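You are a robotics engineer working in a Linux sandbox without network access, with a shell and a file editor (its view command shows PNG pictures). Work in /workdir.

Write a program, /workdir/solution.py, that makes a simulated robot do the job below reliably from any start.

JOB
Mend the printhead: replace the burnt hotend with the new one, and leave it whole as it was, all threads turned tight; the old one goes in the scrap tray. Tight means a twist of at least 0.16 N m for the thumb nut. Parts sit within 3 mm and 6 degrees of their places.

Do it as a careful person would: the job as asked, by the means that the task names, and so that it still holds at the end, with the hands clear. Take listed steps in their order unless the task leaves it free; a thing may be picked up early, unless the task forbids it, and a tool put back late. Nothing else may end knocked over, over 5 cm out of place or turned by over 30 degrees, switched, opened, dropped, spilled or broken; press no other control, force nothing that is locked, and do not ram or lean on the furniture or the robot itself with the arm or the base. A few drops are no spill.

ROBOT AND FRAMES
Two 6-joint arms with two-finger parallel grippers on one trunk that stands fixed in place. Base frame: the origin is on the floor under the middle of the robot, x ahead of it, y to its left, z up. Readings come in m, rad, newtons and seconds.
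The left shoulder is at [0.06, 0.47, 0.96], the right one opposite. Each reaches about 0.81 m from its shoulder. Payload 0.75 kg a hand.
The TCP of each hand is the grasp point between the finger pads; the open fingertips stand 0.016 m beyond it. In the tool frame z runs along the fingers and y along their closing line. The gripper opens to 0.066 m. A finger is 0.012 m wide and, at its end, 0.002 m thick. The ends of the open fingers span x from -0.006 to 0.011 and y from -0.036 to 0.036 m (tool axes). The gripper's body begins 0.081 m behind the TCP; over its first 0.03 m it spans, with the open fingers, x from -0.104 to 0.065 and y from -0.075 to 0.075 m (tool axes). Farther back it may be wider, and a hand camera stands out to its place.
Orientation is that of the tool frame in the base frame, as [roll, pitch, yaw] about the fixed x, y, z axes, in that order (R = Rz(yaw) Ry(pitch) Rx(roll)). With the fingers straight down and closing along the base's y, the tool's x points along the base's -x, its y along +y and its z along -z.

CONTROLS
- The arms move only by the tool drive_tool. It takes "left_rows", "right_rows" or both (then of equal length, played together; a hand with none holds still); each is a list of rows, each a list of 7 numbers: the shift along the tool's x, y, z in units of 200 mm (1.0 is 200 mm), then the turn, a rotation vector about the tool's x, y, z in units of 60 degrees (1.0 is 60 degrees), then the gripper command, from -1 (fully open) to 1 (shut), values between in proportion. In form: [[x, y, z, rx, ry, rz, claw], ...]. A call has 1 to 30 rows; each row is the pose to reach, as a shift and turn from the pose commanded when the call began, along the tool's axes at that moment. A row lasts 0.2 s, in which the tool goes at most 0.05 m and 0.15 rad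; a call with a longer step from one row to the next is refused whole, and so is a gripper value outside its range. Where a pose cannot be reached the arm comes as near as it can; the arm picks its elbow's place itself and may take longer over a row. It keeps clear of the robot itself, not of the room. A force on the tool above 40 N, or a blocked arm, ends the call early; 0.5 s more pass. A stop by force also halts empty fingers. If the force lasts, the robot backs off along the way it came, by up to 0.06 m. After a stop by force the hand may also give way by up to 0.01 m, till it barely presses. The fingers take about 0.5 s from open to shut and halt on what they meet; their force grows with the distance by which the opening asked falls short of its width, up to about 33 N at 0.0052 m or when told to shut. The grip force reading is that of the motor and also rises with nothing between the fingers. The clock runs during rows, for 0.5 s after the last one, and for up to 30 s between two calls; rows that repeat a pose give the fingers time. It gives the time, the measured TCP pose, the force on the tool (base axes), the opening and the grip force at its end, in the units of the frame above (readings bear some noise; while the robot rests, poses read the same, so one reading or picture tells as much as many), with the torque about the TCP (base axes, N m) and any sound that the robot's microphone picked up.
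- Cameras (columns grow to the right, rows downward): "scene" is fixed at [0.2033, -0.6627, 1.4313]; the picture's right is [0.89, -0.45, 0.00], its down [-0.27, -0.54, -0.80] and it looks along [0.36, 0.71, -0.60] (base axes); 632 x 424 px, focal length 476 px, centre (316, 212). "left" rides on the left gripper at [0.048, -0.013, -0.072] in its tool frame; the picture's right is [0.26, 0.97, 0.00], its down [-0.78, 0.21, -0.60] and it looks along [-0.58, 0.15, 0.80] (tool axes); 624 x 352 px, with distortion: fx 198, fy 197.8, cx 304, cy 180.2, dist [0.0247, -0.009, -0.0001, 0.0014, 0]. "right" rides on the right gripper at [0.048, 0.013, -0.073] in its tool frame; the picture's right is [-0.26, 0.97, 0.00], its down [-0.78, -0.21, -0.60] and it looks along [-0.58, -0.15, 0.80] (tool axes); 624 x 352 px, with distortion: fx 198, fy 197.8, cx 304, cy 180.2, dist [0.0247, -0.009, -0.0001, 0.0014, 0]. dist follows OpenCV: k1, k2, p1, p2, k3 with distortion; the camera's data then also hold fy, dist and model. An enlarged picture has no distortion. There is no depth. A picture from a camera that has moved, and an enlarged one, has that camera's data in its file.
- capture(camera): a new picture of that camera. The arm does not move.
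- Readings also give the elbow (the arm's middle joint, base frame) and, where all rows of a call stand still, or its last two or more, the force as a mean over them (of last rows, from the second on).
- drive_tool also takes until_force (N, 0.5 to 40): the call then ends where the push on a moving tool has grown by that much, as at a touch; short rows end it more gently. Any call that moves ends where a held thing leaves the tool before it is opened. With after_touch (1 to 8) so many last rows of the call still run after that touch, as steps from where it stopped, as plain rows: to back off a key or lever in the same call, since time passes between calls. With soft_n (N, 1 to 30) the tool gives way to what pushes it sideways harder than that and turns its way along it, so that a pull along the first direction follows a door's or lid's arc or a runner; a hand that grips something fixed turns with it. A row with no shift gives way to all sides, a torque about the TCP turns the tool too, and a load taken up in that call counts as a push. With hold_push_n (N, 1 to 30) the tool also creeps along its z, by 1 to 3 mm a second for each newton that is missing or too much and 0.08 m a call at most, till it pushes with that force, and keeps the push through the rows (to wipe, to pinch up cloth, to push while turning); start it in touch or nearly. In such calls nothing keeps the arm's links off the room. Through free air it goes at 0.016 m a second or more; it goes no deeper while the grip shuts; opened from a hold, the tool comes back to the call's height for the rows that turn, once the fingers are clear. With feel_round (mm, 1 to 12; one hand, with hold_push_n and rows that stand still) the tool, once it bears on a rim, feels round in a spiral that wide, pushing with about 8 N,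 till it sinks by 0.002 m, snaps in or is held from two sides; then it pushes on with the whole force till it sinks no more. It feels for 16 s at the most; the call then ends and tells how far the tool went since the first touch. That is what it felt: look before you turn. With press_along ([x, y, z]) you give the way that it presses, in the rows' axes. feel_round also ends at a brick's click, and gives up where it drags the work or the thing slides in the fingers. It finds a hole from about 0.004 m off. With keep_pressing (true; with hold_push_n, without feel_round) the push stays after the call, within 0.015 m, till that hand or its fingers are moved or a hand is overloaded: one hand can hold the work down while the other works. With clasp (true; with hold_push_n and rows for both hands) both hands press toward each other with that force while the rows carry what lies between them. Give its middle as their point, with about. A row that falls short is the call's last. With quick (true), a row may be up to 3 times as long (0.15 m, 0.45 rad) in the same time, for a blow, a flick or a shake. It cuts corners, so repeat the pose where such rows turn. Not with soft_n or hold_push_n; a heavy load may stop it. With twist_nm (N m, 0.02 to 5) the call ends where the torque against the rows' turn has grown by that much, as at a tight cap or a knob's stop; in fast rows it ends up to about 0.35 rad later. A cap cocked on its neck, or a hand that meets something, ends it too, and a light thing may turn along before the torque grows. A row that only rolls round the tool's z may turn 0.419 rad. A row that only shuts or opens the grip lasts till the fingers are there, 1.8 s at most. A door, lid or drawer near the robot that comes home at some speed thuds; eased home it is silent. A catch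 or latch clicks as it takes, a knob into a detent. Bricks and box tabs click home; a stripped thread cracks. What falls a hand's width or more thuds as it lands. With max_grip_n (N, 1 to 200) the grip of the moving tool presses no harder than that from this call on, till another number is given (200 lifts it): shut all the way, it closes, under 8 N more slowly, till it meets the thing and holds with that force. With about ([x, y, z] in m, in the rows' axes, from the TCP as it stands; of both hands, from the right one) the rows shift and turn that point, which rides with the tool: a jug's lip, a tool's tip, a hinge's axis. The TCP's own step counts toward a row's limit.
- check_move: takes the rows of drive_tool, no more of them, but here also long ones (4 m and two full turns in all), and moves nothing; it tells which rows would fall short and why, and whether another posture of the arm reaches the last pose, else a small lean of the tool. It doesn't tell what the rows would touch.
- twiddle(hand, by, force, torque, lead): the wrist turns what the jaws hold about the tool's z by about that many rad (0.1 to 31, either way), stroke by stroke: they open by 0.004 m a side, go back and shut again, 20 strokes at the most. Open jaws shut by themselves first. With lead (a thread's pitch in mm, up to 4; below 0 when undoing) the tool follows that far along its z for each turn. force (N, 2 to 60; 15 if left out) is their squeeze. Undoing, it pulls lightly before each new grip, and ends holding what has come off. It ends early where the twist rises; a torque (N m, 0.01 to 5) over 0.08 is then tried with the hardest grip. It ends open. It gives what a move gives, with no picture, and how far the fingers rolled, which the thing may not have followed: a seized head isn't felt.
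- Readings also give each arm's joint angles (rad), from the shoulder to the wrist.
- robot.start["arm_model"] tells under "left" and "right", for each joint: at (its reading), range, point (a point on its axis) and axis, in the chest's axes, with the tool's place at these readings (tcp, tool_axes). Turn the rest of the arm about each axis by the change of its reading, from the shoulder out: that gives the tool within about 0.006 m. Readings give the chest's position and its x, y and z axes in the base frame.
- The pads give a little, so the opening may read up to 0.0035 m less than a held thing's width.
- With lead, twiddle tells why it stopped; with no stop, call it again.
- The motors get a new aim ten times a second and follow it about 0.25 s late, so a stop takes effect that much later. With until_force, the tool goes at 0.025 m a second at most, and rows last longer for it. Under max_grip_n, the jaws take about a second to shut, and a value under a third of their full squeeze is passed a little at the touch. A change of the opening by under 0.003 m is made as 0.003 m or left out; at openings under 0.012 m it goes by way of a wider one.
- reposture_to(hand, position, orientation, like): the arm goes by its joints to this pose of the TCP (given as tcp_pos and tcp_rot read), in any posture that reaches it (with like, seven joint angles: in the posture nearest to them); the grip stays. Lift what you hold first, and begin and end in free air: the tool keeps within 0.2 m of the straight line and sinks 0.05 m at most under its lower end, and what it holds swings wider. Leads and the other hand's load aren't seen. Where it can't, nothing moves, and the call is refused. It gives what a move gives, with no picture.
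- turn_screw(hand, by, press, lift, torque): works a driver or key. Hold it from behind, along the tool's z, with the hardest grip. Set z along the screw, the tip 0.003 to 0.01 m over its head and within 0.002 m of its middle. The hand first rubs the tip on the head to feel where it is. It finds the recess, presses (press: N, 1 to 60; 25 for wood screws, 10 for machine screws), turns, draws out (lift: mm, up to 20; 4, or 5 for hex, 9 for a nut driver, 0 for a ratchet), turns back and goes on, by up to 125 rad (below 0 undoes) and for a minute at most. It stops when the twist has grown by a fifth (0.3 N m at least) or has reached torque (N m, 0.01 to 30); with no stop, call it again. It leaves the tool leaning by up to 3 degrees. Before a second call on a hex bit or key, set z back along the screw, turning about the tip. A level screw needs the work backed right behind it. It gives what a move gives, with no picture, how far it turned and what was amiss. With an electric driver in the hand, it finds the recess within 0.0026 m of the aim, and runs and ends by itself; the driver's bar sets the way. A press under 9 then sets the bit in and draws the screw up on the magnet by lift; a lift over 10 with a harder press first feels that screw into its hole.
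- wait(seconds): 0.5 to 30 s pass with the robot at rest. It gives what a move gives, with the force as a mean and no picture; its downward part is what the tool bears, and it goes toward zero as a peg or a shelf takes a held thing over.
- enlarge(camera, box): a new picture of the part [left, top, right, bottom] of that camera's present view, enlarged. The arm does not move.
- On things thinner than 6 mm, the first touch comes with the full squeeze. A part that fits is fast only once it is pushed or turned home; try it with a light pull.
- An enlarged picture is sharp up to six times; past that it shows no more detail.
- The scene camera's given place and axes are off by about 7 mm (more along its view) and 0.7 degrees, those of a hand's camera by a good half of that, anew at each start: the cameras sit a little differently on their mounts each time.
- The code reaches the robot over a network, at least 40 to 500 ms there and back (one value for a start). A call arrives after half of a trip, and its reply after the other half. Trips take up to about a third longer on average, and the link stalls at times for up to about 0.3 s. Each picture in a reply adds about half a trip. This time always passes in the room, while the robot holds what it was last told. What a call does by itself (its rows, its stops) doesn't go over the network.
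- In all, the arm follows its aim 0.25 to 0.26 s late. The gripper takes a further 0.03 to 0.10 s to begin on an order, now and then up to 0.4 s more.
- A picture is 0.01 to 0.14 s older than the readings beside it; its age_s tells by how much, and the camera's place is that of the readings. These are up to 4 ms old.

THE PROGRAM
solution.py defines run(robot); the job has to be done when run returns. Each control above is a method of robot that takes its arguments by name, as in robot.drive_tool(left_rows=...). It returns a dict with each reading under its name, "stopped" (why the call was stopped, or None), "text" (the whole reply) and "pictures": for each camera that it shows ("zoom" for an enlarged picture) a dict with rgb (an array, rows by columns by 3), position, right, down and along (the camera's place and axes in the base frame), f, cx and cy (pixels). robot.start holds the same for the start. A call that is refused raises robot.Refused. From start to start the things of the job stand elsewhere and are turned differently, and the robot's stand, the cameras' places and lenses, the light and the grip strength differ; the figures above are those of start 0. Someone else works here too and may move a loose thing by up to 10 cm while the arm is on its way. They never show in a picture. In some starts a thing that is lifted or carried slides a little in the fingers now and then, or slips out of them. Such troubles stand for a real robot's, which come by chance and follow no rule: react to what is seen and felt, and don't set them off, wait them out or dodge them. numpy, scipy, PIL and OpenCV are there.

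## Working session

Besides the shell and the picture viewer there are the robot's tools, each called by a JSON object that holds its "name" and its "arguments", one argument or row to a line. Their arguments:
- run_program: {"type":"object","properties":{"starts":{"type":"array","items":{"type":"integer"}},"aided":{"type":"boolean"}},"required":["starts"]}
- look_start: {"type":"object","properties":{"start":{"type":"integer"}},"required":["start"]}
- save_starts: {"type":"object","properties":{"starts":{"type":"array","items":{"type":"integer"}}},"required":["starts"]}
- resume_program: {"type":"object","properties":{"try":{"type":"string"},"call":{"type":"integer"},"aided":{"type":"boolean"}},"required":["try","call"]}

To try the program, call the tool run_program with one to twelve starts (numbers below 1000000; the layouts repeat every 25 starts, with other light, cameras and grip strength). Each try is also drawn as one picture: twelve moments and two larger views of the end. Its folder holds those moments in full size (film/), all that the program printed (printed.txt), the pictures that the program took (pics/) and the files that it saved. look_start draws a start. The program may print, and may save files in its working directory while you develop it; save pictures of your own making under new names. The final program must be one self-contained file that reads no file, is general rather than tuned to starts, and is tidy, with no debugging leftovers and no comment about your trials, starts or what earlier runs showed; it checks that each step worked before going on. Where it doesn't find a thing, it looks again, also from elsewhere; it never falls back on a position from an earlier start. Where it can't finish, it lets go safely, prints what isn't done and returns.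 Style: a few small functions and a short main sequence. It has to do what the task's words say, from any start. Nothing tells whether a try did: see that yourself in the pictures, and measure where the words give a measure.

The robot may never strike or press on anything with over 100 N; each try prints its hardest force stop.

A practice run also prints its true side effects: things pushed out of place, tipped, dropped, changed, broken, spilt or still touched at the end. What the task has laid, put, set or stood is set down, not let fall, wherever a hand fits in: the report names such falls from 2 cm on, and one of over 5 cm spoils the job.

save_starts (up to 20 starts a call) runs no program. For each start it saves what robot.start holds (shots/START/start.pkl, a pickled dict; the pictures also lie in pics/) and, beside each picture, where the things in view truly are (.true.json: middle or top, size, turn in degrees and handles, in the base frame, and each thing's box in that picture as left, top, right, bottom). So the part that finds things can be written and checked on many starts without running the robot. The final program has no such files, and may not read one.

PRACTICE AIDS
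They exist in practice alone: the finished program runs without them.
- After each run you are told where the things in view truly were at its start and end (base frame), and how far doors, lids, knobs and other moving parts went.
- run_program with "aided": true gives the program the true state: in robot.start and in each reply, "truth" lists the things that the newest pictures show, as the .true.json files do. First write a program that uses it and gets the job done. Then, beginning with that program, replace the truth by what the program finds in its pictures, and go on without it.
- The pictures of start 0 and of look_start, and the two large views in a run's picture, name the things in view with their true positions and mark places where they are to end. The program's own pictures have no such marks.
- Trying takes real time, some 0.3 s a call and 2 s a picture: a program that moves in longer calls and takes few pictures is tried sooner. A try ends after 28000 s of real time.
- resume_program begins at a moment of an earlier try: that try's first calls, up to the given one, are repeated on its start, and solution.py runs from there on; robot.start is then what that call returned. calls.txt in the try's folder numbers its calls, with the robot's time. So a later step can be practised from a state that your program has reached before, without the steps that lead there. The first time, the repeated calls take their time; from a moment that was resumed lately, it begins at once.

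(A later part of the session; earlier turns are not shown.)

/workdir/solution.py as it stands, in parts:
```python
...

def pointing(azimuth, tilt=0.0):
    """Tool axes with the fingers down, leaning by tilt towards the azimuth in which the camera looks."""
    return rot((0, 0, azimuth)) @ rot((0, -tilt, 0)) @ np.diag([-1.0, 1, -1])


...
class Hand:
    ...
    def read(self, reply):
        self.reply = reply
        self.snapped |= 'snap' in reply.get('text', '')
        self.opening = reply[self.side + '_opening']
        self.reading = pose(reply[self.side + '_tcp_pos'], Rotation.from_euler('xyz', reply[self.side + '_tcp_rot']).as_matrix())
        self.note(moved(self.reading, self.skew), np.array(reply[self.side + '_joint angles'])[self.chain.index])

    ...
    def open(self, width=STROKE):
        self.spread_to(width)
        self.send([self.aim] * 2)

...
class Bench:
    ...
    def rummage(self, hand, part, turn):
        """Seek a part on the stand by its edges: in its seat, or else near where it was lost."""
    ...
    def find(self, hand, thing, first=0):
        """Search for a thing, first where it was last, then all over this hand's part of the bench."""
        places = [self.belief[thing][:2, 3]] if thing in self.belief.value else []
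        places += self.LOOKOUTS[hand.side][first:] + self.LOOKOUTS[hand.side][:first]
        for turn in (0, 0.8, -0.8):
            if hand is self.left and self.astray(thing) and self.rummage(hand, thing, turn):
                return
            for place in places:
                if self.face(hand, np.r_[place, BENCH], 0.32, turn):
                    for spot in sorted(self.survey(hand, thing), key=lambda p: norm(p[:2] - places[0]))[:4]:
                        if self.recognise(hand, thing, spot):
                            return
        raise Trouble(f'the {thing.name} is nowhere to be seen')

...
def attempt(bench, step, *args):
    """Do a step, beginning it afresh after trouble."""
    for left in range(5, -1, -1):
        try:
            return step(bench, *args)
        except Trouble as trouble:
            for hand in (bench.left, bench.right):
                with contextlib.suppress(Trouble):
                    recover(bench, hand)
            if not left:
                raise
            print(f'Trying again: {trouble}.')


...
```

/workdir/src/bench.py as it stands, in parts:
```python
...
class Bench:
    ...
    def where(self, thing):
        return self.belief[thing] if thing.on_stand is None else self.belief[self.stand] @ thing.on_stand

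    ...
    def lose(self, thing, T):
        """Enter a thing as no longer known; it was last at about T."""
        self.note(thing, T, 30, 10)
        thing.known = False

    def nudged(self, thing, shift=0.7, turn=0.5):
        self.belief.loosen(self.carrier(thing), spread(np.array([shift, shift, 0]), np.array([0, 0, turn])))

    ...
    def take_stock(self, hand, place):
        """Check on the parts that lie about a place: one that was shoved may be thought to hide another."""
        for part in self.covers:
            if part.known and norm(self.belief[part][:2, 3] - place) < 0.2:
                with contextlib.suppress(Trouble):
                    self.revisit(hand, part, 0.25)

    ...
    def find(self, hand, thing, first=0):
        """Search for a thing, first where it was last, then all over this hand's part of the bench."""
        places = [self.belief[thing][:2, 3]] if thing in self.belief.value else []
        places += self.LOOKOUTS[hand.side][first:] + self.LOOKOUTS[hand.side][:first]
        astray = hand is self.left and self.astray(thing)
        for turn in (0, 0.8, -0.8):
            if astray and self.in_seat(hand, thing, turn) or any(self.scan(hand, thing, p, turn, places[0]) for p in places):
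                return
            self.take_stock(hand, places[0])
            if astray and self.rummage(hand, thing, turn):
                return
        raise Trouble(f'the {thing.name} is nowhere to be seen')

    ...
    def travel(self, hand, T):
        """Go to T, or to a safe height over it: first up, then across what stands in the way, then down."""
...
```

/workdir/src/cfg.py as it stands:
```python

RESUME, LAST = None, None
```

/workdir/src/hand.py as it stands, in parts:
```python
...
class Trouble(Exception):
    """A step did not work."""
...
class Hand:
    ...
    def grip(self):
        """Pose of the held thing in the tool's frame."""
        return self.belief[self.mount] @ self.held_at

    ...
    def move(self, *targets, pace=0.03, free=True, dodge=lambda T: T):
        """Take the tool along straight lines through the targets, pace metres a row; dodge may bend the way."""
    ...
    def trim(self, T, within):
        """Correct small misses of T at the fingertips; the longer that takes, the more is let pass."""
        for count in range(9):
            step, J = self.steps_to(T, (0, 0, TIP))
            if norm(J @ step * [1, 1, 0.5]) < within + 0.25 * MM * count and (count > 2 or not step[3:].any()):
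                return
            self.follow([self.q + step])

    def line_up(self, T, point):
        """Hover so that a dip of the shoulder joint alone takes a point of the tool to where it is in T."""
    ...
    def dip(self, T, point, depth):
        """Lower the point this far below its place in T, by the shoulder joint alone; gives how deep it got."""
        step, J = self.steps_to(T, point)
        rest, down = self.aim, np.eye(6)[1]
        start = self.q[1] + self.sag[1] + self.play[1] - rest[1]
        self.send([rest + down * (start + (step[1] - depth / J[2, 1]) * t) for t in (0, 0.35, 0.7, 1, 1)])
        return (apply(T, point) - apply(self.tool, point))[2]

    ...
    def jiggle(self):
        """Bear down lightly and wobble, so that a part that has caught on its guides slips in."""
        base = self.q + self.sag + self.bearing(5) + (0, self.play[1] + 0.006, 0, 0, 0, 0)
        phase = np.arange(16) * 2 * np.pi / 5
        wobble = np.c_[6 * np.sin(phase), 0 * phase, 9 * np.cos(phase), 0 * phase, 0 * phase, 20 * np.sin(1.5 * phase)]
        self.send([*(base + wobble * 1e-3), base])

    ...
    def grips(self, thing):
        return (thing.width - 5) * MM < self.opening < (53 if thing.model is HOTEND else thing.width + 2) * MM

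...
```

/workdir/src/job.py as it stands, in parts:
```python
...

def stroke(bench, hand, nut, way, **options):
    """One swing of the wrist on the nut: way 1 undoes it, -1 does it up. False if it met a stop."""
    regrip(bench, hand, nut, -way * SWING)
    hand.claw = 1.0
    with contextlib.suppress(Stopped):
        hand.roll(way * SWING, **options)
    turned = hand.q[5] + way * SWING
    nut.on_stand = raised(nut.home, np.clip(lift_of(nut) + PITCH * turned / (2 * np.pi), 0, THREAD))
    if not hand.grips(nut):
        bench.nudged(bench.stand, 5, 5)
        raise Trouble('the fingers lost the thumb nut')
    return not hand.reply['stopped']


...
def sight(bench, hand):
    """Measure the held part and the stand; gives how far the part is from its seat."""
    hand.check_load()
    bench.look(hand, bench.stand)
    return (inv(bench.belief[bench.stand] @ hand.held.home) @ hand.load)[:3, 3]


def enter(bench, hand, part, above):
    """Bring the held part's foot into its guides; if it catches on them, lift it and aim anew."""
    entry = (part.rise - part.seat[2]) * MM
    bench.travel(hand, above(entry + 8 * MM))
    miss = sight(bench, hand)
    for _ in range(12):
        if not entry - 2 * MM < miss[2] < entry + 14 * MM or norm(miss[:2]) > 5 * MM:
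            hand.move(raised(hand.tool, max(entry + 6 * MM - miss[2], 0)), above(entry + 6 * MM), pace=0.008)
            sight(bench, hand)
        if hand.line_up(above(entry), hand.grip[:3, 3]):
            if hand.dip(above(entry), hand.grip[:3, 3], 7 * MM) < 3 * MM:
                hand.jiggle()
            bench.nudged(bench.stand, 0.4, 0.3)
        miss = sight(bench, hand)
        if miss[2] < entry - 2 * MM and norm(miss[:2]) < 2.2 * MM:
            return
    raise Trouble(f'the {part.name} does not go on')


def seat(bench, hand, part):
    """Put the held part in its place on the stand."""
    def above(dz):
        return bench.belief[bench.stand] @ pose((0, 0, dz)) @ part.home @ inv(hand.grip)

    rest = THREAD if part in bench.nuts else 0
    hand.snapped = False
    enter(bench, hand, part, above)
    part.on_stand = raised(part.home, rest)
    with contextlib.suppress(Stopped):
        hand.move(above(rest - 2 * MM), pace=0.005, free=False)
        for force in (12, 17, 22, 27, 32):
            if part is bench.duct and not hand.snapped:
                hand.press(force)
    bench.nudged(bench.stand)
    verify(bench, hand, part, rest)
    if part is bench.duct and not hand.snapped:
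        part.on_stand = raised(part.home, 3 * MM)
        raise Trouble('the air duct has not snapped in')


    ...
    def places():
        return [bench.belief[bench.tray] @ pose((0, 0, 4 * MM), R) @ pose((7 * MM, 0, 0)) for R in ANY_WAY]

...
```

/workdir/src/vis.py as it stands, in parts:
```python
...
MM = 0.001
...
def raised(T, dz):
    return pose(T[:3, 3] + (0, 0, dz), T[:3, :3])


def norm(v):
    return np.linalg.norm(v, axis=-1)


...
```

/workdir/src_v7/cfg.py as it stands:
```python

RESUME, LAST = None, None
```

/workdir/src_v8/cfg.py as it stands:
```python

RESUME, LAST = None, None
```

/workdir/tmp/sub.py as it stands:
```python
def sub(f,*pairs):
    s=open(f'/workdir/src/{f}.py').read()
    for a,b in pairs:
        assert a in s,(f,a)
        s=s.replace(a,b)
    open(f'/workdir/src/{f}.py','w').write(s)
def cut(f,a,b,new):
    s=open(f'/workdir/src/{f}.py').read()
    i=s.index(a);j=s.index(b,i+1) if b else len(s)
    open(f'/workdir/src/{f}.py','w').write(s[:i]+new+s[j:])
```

```bash
cd /workdir; for f in runs/0{39,40,41}_start*/log.txt; do sed -n '/^=== 10/,/^=== 11/p' $f | grep "on stand" | head -3 | sed 's/on stand \[//' | awk '{printf "(%s %s %s) ",$1,$2,$3}'; echo; done; grep -n "^67[5-9] \|^68[0-9] " runs/045_start44/moves.txt | cut -c1-170
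```

```text
(1.16 0.77 75.33) (0.41 -0.36 14.03) (0.23 -0.28 2.5) 
(1.35 1.88 76.66) (2.02 -0.08 14.66) (-0.22 -0.23 1.98) 
(1.11 -0. 74.1) (0.24 0.2 13.41) (-0.66 2.67 11.18) 
(-0.36 -0.65 76.09) (-0.77 1.54 13.66) (0.03 -0.37 3.26) 
(1.78 0.93 77.41) (1.35 0. 13.16) (-0.11 -0.54 2.56) 
(-1.91 -1.08 74.51) (-0.25 1.38 11.67) (-0.2 -0.17 0.5) 
(-0.57 -0.7 68.95) (0.76 0.97 13.31) (0.08 -0.34 1.16) 
(-2.47 -0.28 77.07) (1.16 -1.19 11.9) (0.29 -0.31 1.46) 
(0.29 1.03 74.79) (1.38 -0.35 13.72) (-0.03 -0.49 3.46) 
(0.51 -0.86 73.93) (-1.36 0.36 11.69) (-0.17 -0.2 2.76) 
(2.61 2.85 74.94) (-0.6 -0.39 14.24) (0.04 -0.39 1.6) 
(-1.62 1.11 72.86) (-0.47 0.16 14.96) (0.28 -0.31 3.19) 
(2.5 3.24 79.66) (1.01 0.3 13.56) (0.34 -0.19 2.62) 
(2.14 -1.33 76.13) (0.08 -2.68 13.06) (1.75 1.65 11.97) 
(-0.28 1.1 74.34) (0.51 0.87 13.97) (-0.03 -0.32 2.53) 
(-0.27 -0.23 75.53) (-0.17 0.25 12.26) (0.11 -0.51 1.9) 
(-0.47 -0.27 75.44) (1.77 0.19 12.82) (-0.01 -0.49 3.01) 
(0.86 -3.67 72.01) (0.85 2.69 12.87) (0.5 2.52 12.96) 
(-1.42 0.88 72.22) (0.66 0.2 10.5) (0.12 -0.43 4.29) 
(0.43 0.07 74.14) (-0.38 1.12 15.32) (0.01 -0.4 2.51) 
(0.55 0.16 72.74) (1.93 -0.56 11.88) (0.02 -0.4 0.6) 
(1.08 2.64 77.61) (0.11 0.82 13.66) (-0.07 -0.45 2.23) 
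(-0.7 -1.11 74.91) (1.65 0.17 14.27) (0.1 -0.43 1.72) 
(0.33 -1.28 74.34) (-0.87 0.45 11.63) (-0.07 -0.28 3.59) 
(-0.73 2.17 76.33) (-0.4 -0.02 12.98) (0.2 -0.33 2.45) 
(1.92 2.48 78.1) (-1.46 1.62 13.53) (-0.08 -0.43 1.44) 
(1.81 0.79 76.97) (0.95 0.76 14.01) (-0.18 -0.1 1.43) 
(0.26 -0.9 73.53) (0.49 -0.15 15.36) (-0.01 -0.33 3.04) 

(1.05 0.31 74.91) (0.69 0.77 13.65) (-1.46 3.15 16.35) 

(-0.17 -1.12 75.4) (0.67 1.33 14.9) (0.19 0.04 0.73) 
(-0.29 1.92 75.93) (0.71 0.14 14.16) (-0.22 -0.25 2.06) 
(2.9 0.9 76.53) (0.44 0.48 13.93) (-0.15 -0.17 1.66) 
308:677 l 33 1 go [-488  165 -613    6  468 3512] short [-2  2 -5 -9  1  6] mm [-1.3 -2.9 -0.3] sag [ -1 -16  -2  10   2  -7] play [ 3 23  7  2  4  3]
309:680 l 9 1 go [  -3   69   80  -10 -149    6] short [  0   9  11  -8 -14   2] mm [ 1.7 -1.9  7.8] sag [ -2 -15  -4   7   2  -4] play [ 3 23  8  2  4  4]
310:683 l 1 1 go [  1   0  34 -16 -45   0] short [ 0 12  7 -4 -7  2] mm [ 2.6 -1.   8.5] sag [ -2 -10   1   5  -5  -4] play [ 3 24  9  3  6  4]
311:684 l 1 1 go [-2  0  0  0  0  9] short [ 1  0  1 -6  3  0] mm [ 1.  -0.7  0.2] sag [ -2 -10   3   4  -6  -4] play [ 3 24 10  3  7  4]
312:685 l 1 1 go [-1  0  4  0  0  0] short [ 1  2  0 -5  5  2] mm [ 1.3 -0.7  1.3] sag [ -2 -10   3   4  -6  -4] play [ 3 24 10  3  7  4]
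313:686 l 1 1 go [-1  0  5  0  0  0] short [ 2  3  2 -8  1  4] mm [ 1.4 -0.7  2.4] sag [ -2 -10   3   4  -6  -4] play [ 3 24 10  3  7  4]
314:687 l 1 1 go [  8   0   3 -23   0   0] short [ 2  0  0 -2  7  3] mm [ 1.3  0.6 -0.3] sag [ -1 -10   3   4  -6  -4] play [ 2 24 10  3  7  4]
315:688 l 1 1 go [1 0 6 0 0 9] short [ 1  4 -2 -2 10  4] mm [2.3 0.1 1.9] sag [ -1 -10   3   4  -6  -4] play [ 3 24 10  3  7  4]
316:689 l 1 1 go [1 0 8 0 0 0] short [ 1  3  3 -2  5  7] mm [ 2.4 -0.1  2.4] sag [  0 -10   3   4  -6  -3] play [ 3 24 10  3  7  5]
```

```bash
cd /workdir; PYTHONPATH=tmp python3 - <<'E'
from sub import *
cut('job',"def enter(","def seat(",'''def hover(bench, hand, above, now, height):
    """Bring the held part from the height it is at now to this one; the duct has to pass astride the heater block."""
    first = 30 * MM if hand.held is bench.duct else height
    hand.move(raised(hand.tool, max(first - now, 0)), above(first), pace=0.008)
    if hand.held is bench.duct:
        sight(bench, hand)
        hand.trim(above(first), 1 * MM)
        hand.move(above(height), pace=0.008)


def enter(bench, hand, part, above):
    """Bring the held part's foot into its guides; if it catches on them, lift it and aim anew."""
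    entry = (part.rise - part.seat[2]) * MM
    bench.travel(hand, above(entry + 8 * MM))
    for _ in range(20):
        miss = sight(bench, hand)
        if miss[2] < entry - 2 * MM and norm(miss[:2]) < 2.2 * MM:
            return
        if not entry - 2 * MM < miss[2] < entry + 11.5 * MM or norm(miss[:2]) > 5 * MM:
            hover(bench, hand, above, miss[2], entry + 6 * MM)
        elif hand.line_up(above(entry), hand.grip[:3, 3]):
            if hand.dip(above(entry), hand.grip[:3, 3], 7 * MM) < 3 * MM:
                hand.jiggle()
            bench.nudged(bench.stand, 0.4, 0.3)
    raise Trouble(f'the {part.name} does not go on')


''')
sub('job',("""    if not hand.grips(nut):
        bench.nudged(bench.stand, 5, 5)
        raise Trouble('the fingers lost the thumb nut')
    return not hand.reply['stopped']
""","""    check_grip(bench, hand, nut)
    return not hand.reply['stopped']
"""),("""        if not hand.grips(nut):
            raise Trouble('the fingers lost the thumb nut')
        tight""","""        check_grip(bench, hand, nut)
        tight"""),
("def stroke(bench",'''def check_grip(bench, hand, nut):
    if not hand.grips(nut):
        bench.nudged(bench.stand, 5, 5)
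        bench.lose(nut, bench.where(nut))
        raise Trouble('the fingers lost the thumb nut')


def stroke(bench'''))
sub('bench',("            if part.known and norm(self.belief[part][:2, 3] - place) < 0.2:","            if part.known and part.on_stand is None and norm(self.belief[part][:2, 3] - place) < 0.2:"))
E
grep -n "rummage\|survey" src/x17.py src/devrun.py; sed -i 's/^SEED, CHANCE = .*/SEED, CHANCE = 1, dict.fromkeys(["fan","fan guard","clamp plate","air duct"],0.15)|{"thumb nut":0.3,"new hotend":0.3,"burnt hotend":0.3}/' src/x17.py; ./b.sh src/devrun.py src/cfg.py src/x17.py; cd tmp; timeout 500 python3 mock.py 0 3 2>&1 | tail -8
```

```text
src/x17.py:28:_rm = Bench.rummage
src/x17.py:31:    r = _rm(self, hand, part, turn); print('  rummage', hand.robot.n, part.name, r, round(time.process_time() - t0, 1)); return r
src/x17.py:32:Bench.rummage = _r2
src/x17.py:33:_sv2 = Bench.survey
src/x17.py:37:Bench.survey = _s2
src/devrun.py:110:_sv = Bench.survey
src/devrun.py:112:    spots = _sv(self, hand, thing); print('  survey', hand.robot.n, thing.name, [(p * 1000).round() for p in spots]); return spots
src/devrun.py:113:Bench.survey = _s
0 [0.48 0.37] (43, 49) (50, 48) (46, 23) (59, 38) (59, 47) (59, 33) (48, 6) [48.  6.] r tilt 25 az 0 [66.  5.] l tilt 45 az 244 [53. 19.] l tilt 0 az 0 527 215 11.0
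3 [0.49 0.31] (43, 41) (49, 43) (46, 49) (59, 36) (58, 44) (54, 20) (49, 6) [49.  6.] r tilt 25 az 356 [66.  5.] l tilt 45 az 244 [49. 10.] l tilt 0 az 0 526 215 17.2
```

```bash
cd /workdir; PYTHONPATH=tmp python3 - <<'E'
from sub import *
sub('bench',("            self.take_stock(hand, places[0])\n","            if hand is self.left:\n                self.take_stock(hand, places[0])\n"))
E
cat >> src/devrun.py <<'E'


def summary(spy):
    T = {}
    for l in spy.log:
        for t in l[3].get('truth') or []: T[t['name']] = t
E
sed -i '/^def summary(spy):/,$d' src/devrun.py; ./b.sh src/devrun.py src/cfg.py src/x17.py
```

```text
(no output)
```

{"name": "run_program", "arguments": {
  "starts": [51,53,54,55,56,57,59,60],
  "aided": true
}}

```text
start 51: the program ran to its end; ended at 343 s after 141 calls; force stops 0; side effects: ph nut1 on the floor; picture: runs/046_start51/film.png
truly, at the start (base frame, m): print head stand middle [0.561, 0.337, 0.782], turned -92.0 degrees; new hotend middle [0.663, 0.066, 0.76], turned 89.0 degrees; clamp plate middle [0.562, 0.347, 0.788], turned -92.0 degrees; heat sink fan middle [0.562, 0.347, 0.799], turned -92.0 degrees; fan guard middle [0.562, 0.347, 0.811], turned -92.0 degrees; air duct middle [0.563, 0.386, 0.776], turned -92.0 degrees; thumb nut middle [0.581, 0.326, 0.821], turned -92.0 degrees; thumb nut middle [0.542, 0.368, 0.821], turned -92.0 degrees; scrap tray top [0.644, -0.316, 0.752], turned -93.0 degrees; print head board middle [0.584, -0.118, 0.744], turned -93.0 degrees
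truly, at the end (base frame, m): 
CRASH 141 Trouble('the thumb nut is nowhere to be seen')

start 53: the program ran to its end; ended at 1056 s after 410 calls; force stops 0; side effects: ph burnt on the floor; ph burnt was dropped, not set down; picture: runs/046_start53/film.png
truly, at the start (base frame, m): print head stand middle [0.494, 0.303, 0.782], turned -74.0 degrees; new hotend middle [0.658, 0.059, 0.76], turned 90.0 degrees; clamp plate middle [0.491, 0.312, 0.788], turned -74.0 degrees; heat sink fan middle [0.491, 0.312, 0.799], turned -74.0 degrees; fan guard middle [0.491, 0.312, 0.811], turned -74.0 degrees; air duct middle [0.48, 0.35, 0.776], turned -74.0 degrees; thumb nut middle [0.516, 0.299, 0.821], turned -74.0 degrees; thumb nut middle [0.466, 0.326, 0.821], turned -74.0 degrees; burnt hotend middle [0.489, 0.319, 0.772], turned -32.0 degrees; scrap tray top [0.648, -0.323, 0.752], turned -92.0 degrees; print head board middle [0.583, -0.126, 0.744], turned -92.0 degrees
truly, at the end (base frame, m): print head stand middle [0.492, 0.303, 0.782], turned -73.0 degrees; new hotend middle [0.658, 0.059, 0.76], turned 90.0 degrees; clamp plate middle [0.545, 0.475, 0.744], turned 161.0 degrees; heat sink fan middle [0.592, 0.373, 0.747], turned -74.0 degrees; fan guard middle [0.456, 0.482, 0.744], turned -73.0 degrees; air duct middle [0.526, 0.197, 0.755], turned -73.0 degrees; thumb nut middle [0.43, 0.41, 0.746], turned -32.0 degrees; thumb nut middle [0.49, 0.431, 0.746], turned -37.0 degrees; scrap tray top [0.648, -0.323, 0.752], turned -92.0 degrees; scrap tray middle [0.648, -0.323, 0.763], turned -92.0 degrees; print head board middle [0.583, -0.126, 0.744], turned -92.0 degrees; print head leaflet middle [0.862, -0.15, 0.873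], turned -90.0 degrees
CRASH 410 Trouble('the burnt hotend is nowhere to be seen')

start 54: the program ran to its end; ended at 1231 s after 656 calls; force stops 0; side effects: none; picture: runs/046_start54/film.png
truly, at the start (base frame, m): print head stand middle [0.461, 0.282, 0.782], turned -81.0 degrees; new hotend middle [0.649, 0.051, 0.76], turned 93.0 degrees; clamp plate middle [0.459, 0.291, 0.788], turned -81.0 degrees; heat sink fan middle [0.459, 0.291, 0.799], turned -81.0 degrees; fan guard middle [0.459, 0.291, 0.811], turned -81.0 degrees; air duct middle [0.454, 0.33, 0.776], turned -81.0 degrees; thumb nut middle [0.482, 0.275, 0.821], turned -81.0 degrees; thumb nut middle [0.437, 0.308, 0.821], turned -81.0 degrees; burnt hotend middle [0.458, 0.298, 0.772], turned 61.0 degrees; scrap tray top [0.655, -0.331, 0.752], turned -89.0 degrees; print head board middle [0.582, -0.137, 0.744], turned -89.0 degrees
truly, at the end (base frame, m): print head stand middle [0.457, 0.287, 0.782], turned -80.0 degrees; clamp plate middle [0.455, 0.297, 0.788], turned -80.0 degrees; heat sink fan middle [0.455, 0.297, 0.799], turned -79.0 degrees; fan guard middle [0.455, 0.297, 0.811], turned -79.0 degrees; air duct middle [0.448, 0.335, 0.776], turned 100.0 degrees; thumb nut middle [0.478, 0.281, 0.821], turned -54.0 degrees; thumb nut middle [0.432, 0.313, 0.821], turned -55.0 degrees; burnt hotend middle [0.654, -0.328, 0.764], turned 109.0 degrees; scrap tray top [0.655, -0.331, 0.752], turned -89.0 degrees; scrap tray middle [0.655, -0.331, 0.763], turned -89.0 degrees; print head board middle [0.582, -0.137, 0.744], turned -89.0 degrees; print head leaflet middle [0.855, -0.108, 0.873], turned -90.0 degrees
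DONE 656 1231.0

start 55: the program ran to its end; ended at 1346 s after 691 calls; force stops 0; side effects: none; picture: runs/046_start55/film.png
truly, at the start (base frame, m): print head stand middle [0.565, 0.281, 0.782], turned -99.0 degrees; new hotend middle [0.663, 0.072, 0.76], turned 92.0 degrees; clamp plate middle [0.566, 0.291, 0.788], turned -99.0 degrees; heat sink fan middle [0.566, 0.291, 0.799], turned -99.0 degrees; fan guard middle [0.566, 0.291, 0.811], turned -99.0 degrees; air duct middle [0.572, 0.33, 0.776], turned -99.0 degrees; thumb nut middle [0.583, 0.268, 0.821], turned -99.0 degrees; thumb nut middle [0.55, 0.314, 0.821], turned -99.0 degrees; scrap tray top [0.663, -0.31, 0.752], turned -90.0 degrees; print head board middle [0.593, -0.115, 0.744], turned -90.0 degrees
truly, at the end (base frame, m): print head stand middle [0.561, 0.283, 0.782], turned -97.0 degrees; new hotend middle [0.563, 0.3, 0.772], turned 160.0 degrees; clamp plate middle [0.563, 0.293, 0.788], turned 83.0 degrees; heat sink fan middle [0.563, 0.293, 0.799], turned -97.0 degrees; fan guard middle [0.563, 0.293, 0.811], turned -97.0 degrees; air duct middle [0.567, 0.332, 0.776], turned -97.0 degrees; thumb nut middle [0.58, 0.271, 0.821], turned -171.0 degrees; thumb nut middle [0.545, 0.315, 0.821], turned -93.0 degrees; burnt hotend middle [0.661, -0.311, 0.764], turned -110.0 degrees; scrap tray top [0.663, -0.31, 0.752], turned -90.0 degrees; scrap tray middle [0.663, -0.31, 0.763], turned -90.0 degrees; print head board middle [0.593, -0.115, 0.744], turned -90.0 degrees; print head leaflet middle [0.862, -0.1, 0.873], turned -90.0 degrees
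DONE 691 1346.4

start 56: the program ran to its end; ended at 1098 s after 460 calls; force stops 0; side effects: none; picture: runs/046_start56/film.png
truly, at the start (base frame, m): print head stand middle [0.501, 0.302, 0.782], turned -84.0 degrees; new hotend middle [0.653, 0.049, 0.76], turned 92.0 degrees; clamp plate middle [0.5, 0.312, 0.788], turned -84.0 degrees; heat sink fan middle [0.5, 0.312, 0.799], turned -84.0 degrees; fan guard middle [0.5, 0.312, 0.811], turned -84.0 degrees; air duct middle [0.495, 0.35, 0.776], turned -84.0 degrees; thumb nut middle [0.522, 0.294, 0.821], turned -84.0 degrees; thumb nut middle [0.478, 0.329, 0.821], turned -84.0 degrees; burnt hotend middle [0.499, 0.319, 0.772], turned 60.0 degrees; scrap tray top [0.651, -0.333, 0.752], turned -90.0 degrees; print head board middle [0.582, -0.138, 0.744], turned -90.0 degrees
truly, at the end (base frame, m): print head stand middle [0.501, 0.302, 0.782], turned -84.0 degrees; new hotend middle [0.504, 0.309, 0.788], turned 58.0 degrees; clamp plate middle [0.606, 0.415, 0.744], turned -84.0 degrees; heat sink fan middle [0.613, 0.333, 0.747], turned -84.0 degrees; fan guard middle [0.474, 0.485, 0.744], turned 40.0 degrees; air duct middle [0.619, 0.278, 0.755], turned -84.0 degrees; thumb nut middle [0.45, 0.422, 0.746], turned -48.0 degrees; thumb nut middle [0.52, 0.422, 0.746], turned -49.0 degrees; burnt hotend middle [0.646, -0.334, 0.764], turned -160.0 degrees; scrap tray top [0.651, -0.333, 0.752], turned -90.0 degrees; scrap tray middle [0.651, -0.333, 0.763], turned -90.0 degrees; print head board middle [0.582, -0.138, 0.744], turned -90.0 degrees; print head leaflet middle [0.857, -0.13, 0.873], turned -90.0 degrees
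CRASH 460 Trouble('the new hotend is nowhere to be seen')

start 57: the program ran to its end; ended at 1272 s after 508 calls; force stops 0; side effects: ph hot on the floor; picture: runs/046_start57/film.png
truly, at the start (base frame, m): print head stand middle [0.578, 0.309, 0.782], turned -109.0 degrees; new hotend middle [0.667, 0.101, 0.76], turned 92.0 degrees; clamp plate middle [0.581, 0.319, 0.788], turned -109.0 degrees; heat sink fan middle [0.581, 0.319, 0.799], turned -109.0 degrees; fan guard middle [0.581, 0.319, 0.811], turned -109.0 degrees; air duct middle [0.594, 0.356, 0.776], turned -109.0 degrees; thumb nut middle [0.594, 0.293, 0.821], turned -109.0 degrees; thumb nut middle [0.569, 0.344, 0.821], turned -109.0 degrees; scrap tray top [0.665, -0.281, 0.752], turned -90.0 degrees; print head board middle [0.596, -0.086, 0.744], turned -90.0 degrees
truly, at the end (base frame, m): print head stand middle [0.576, 0.311, 0.782], turned -107.0 degrees; clamp plate middle [0.512, 0.505, 0.744], turned -107.0 degrees; heat sink fan middle [0.587, 0.443, 0.747], turned -107.0 degrees; fan guard middle [0.49, 0.426, 0.744], turned -107.0 degrees; air duct middle [0.451, 0.319, 0.755], turned -107.0 degrees; thumb nut middle [0.499, 0.403, 0.754], turned -43.0 degrees; thumb nut middle [0.469, 0.364, 0.746], turned -103.0 degrees; burnt hotend middle [0.659, -0.279, 0.764], turned -118.0 degrees; scrap tray top [0.665, -0.281, 0.752], turned -90.0 degrees; scrap tray middle [0.665, -0.281, 0.763], turned -90.0 degrees; print head board middle [0.596, -0.086, 0.744], turned -90.0 degrees; print head leaflet middle [0.862, -0.1, 0.873], turned -90.0 degrees
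CRASH 508 Trouble('the new hotend is nowhere to be seen')

start 59: the program ran to its end; ended at 593 s after 248 calls; force stops 0; side effects: none; picture: runs/046_start59/film.png
truly, at the start (base frame, m): print head stand middle [0.507, 0.298, 0.782], turned -127.0 degrees; new hotend middle [0.664, 0.068, 0.76], turned 91.0 degrees; clamp plate middle [0.513, 0.306, 0.788], turned -127.0 degrees; heat sink fan middle [0.513, 0.306, 0.799], turned -127.0 degrees; fan guard middle [0.513, 0.306, 0.811], turned -127.0 degrees; air duct middle [0.537, 0.337, 0.776], turned -127.0 degrees; thumb nut middle [0.517, 0.278, 0.821], turned -127.0 degrees; thumb nut middle [0.509, 0.334, 0.821], turned -127.0 degrees; scrap tray top [0.661, -0.314, 0.752], turned -90.0 degrees; print head board middle [0.592, -0.118, 0.744], turned -90.0 degrees
truly, at the end (base frame, m): print head stand middle [0.508, 0.298, 0.782], turned -127.0 degrees; new hotend middle [0.664, 0.068, 0.76], turned 91.0 degrees; clamp plate middle [0.514, 0.306, 0.788], turned -127.0 degrees; heat sink fan middle [0.514, 0.306, 0.799], turned -127.0 degrees; fan guard middle [0.514, 0.306, 0.811], turned -127.0 degrees; air duct middle [0.538, 0.337, 0.776], turned -127.0 degrees; thumb nut middle [0.432, 0.402, 0.746], turned 150.0 degrees; thumb nut middle [0.457, 0.63, 0.752], turned 168.0 degrees; burnt hotend middle [0.518, 0.312, 0.772], turned 59.0 degrees; scrap tray top [0.661, -0.314, 0.752], turned -90.0 degrees; scrap tray middle [0.661, -0.314, 0.763], turned -90.0 degrees; print head board middle [0.592, -0.118, 0.744], turned -90.0 degrees; print head leaflet middle [0.862, -0.15, 0.873], turned -90.0 degrees
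CRASH 248 Trouble('the thumb nut is nowhere to be seen')

start 60: the program ran to its end; ended at 1813 s after 791 calls; force stops 0; side effects: none; picture: runs/046_start60/film.png
truly, at the start (base frame, m): print head stand middle [0.533, 0.273, 0.782], turned -91.0 degrees; new hotend middle [0.643, 0.034, 0.76], turned 93.0 degrees; clamp plate middle [0.533, 0.283, 0.788], turned -91.0 degrees; heat sink fan middle [0.533, 0.283, 0.799], turned -91.0 degrees; fan guard middle [0.533, 0.283, 0.811], turned -91.0 degrees; air duct middle [0.534, 0.322, 0.776], turned -91.0 degrees; thumb nut middle [0.552, 0.263, 0.821], turned -91.0 degrees; thumb nut middle [0.513, 0.304, 0.821], turned -91.0 degrees; scrap tray top [0.652, -0.348, 0.752], turned -89.0 degrees; print head board middle [0.577, -0.155, 0.744], turned -89.0 degrees
truly, at the end (base frame, m): print head stand middle [0.53, 0.276, 0.782], turned -91.0 degrees; clamp plate middle [0.53, 0.286, 0.788], turned -91.0 degrees; heat sink fan middle [0.53, 0.286, 0.799], turned -91.0 degrees; fan guard middle [0.53, 0.287, 0.811], turned -91.0 degrees; air duct middle [0.53, 0.325, 0.776], turned -91.0 degrees; thumb nut middle [0.55, 0.266, 0.821], turned -13.0 degrees; thumb nut middle [0.51, 0.306, 0.821], turned -82.0 degrees; burnt hotend middle [0.65, -0.346, 0.764], turned 115.0 degrees; scrap tray top [0.652, -0.348, 0.752], turned -89.0 degrees; scrap tray middle [0.652, -0.348, 0.763], turned -89.0 degrees; print head board middle [0.577, -0.155, 0.744], turned -89.0 degrees; print head leaflet middle [0.859, -0.118, 0.873], turned -89.0 degrees
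DONE 791 1812.9
```

```bash
cd /workdir; for s in 51 53 54 55 56 57 59 60; do echo "--- $s"; grep "DROP \|Trying again\|  #\|rummage" runs/046_start$s/log.txt | grep -v "DROPPED" | grep -v "click\|snap\|pop\|torque grew" | sed 's/array//g; s/ stand \[.*//' | cut -c1-130 | head -14; done
```

```text
--- 51
  # 74 ['heard: thud']
  # 75 ['heard: thud, thud']
  DROP 75 thumb nut from [  8. -31. 100.] to (([  -0., -432., -675.]), 22) (([-19., -20.,  81.]), 0)
  rummage 100 thumb nut False 239.9
  rummage 120 thumb nut False 266.4
  rummage 137 thumb nut False 259.1
--- 53
  DROP 187 clamp plate from [-24.  23.  94.] to (([-15.,  60.,  15.]), 24)
  # 253 ['heard: thud']
  DROP 254 burnt hotend from [ 47. -19.  92.] to (([ 314., -329., -728.]), 90)
  rummage 308 burnt hotend False 431.6
  rummage 357 burnt hotend False 415.0
  rummage 406 burnt hotend False 392.5
--- 54
  DROP 138 fan guard from [-26.   1.  97.] to (([-77.,   9.,  17.]), 28)
  DROP 329 air duct from [-38.   4.  96.] to (([-125.,   47.,   21.]), 84)
--- 55
  DROP 69 thumb nut from [17. -6. 93.] to (([ 16., -14.,  81.]), 0) (([-21., -28.,  81.]), 0)
  rummage 100 thumb nut True 20.1
  DROP 203 clamp plate from [-46. -22.  93.] to (([-128., -146.,   10.]), 9)
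  DROP 255 burnt hotend from [ 56. -11.  92.] to (([ 49., -23.,  68.]), 90)
  rummage 314 burnt hotend True 29.4
Trying again: the burnt hotend is not where it was.
--- 56
  DROP 127 fan guard from [-3.  1. 94.] to (([-13.,  23.,  71.]), 0)
  DROP 293 new hotend from [14. -2. 97.] to (([ 5., 14., 48.]), 148)
  rummage 350 new hotend False 454.4
  rummage 404 new hotend False 412.7
  rummage 456 new hotend False 420.0
--- 57
  DROP 81 thumb nut from [19. 15. 93.] to (([17., 14., 86.]), 46) (([-21., -17.,  81.]), 0)
  # 273 ['stopped in row 8 (right hand): the held thing left the tool; the commanded pose is now the measured one']
Trying again: stopped in row 8 (right hand): the held thing left the tool; the commanded pose is now the measured one.
  # 348 ['heard: thud']
  DROP 349 new hotend from [ 41. -35. 145.] to (([-248., -311., -728.]), 90)
  rummage 404 new hotend False 460.6
  rummage 452 new hotend False 402.6
  rummage 504 new hotend False 444.6
--- 59
  DROP 84 thumb nut from [  7. -17.  97.] to (([  8., -18.,  81.]), 0) (([-19., -21.,  81.]), 0)
  rummage 112 thumb nut True 20.1
  # 177 ['heard: thud']
  DROP 178 thumb nut from [-29. -34.  95.] to (([ -27., -124.,    6.]), 0) (([-223., -242.,   12.]), 90)
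  rummage 204 thumb nut False 261.8
  rummage 225 thumb nut False 234.3
  rummage 244 thumb nut False 260.9
--- 60
  DROP 62 thumb nut from [-45. -44.  90.] to (([-45., -47.,  96.]), 1) (([-21., -23.,  81.]), 0)
  DROP 128 fan guard from [-22. -12.  93.] to (([-0., -5., 71.]), 0)
  DROP 224 burnt hotend from [ 43. -12.  94.] to (([-7., -4., 32.]), 90)
  rummage 285 burnt hotend True 28.1
Trying again: the burnt hotend is not in the tray.
  DROP 390 new hotend from [ 36. -23.  94.] to (([245., 114.,  20.]), 90)
```

```bash
cd /workdir; cp -r src src_v9; PYTHONPATH=tmp python3 - <<'E'
from sub import *
sub('hand',('''def pointing(''','''class Missing(Trouble):
    """A full search did not turn a thing up."""


def pointing('''))
sub('bench',("raise Trouble(f'the {thing.name} is nowhere to be seen')","raise Missing(f'the {thing.name} is nowhere to be seen')"),
("            if astray and self.rummage(hand, thing, turn):","            if astray and turn >= 0 and self.rummage(hand, thing, turn):"))
sub('job',("            if not left:\n                raise\n","            if not left or isinstance(trouble, Missing):\n                raise\n"))
s=open('/workdir/src/vis.py').read()
doc='''"""Mend the printhead.

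The left hand unscrews the two thumb nuts and parks them, the fan guard, the fan, the clamp plate and the air duct
on the bench. It leaves the burnt hotend where the right hand can take it to the scrap tray, seats the new one,
puts the parts back in reverse order and turns both nuts tight.

Things are found in the hand cameras by their colours and then measured by fitting edge models. One Kalman filter
holds their poses together with the errors of the arms' joints and of the camera mounts. Each step is checked by
sight or by feel, and begun afresh if it did not work.
"""
'''
open('/workdir/src/vis.py','w').write(doc+s)
E
./b.sh; wc -l solution.py; python3 -m pyflakes solution.py; grep -n "truth\|open(\|pickle" solution.py | head
```

```text
1816 solution.py
805:    def open(self, width=STROKE):
1340:    hand.open(hand.opening + 14 * MM)
1467:    hand.open()
1669:        hand.open(span(part))
1766:        hand.open(hand.opening + 12 * MM)
1770:        hand.open()
python3.13: No module named pyflakes
```

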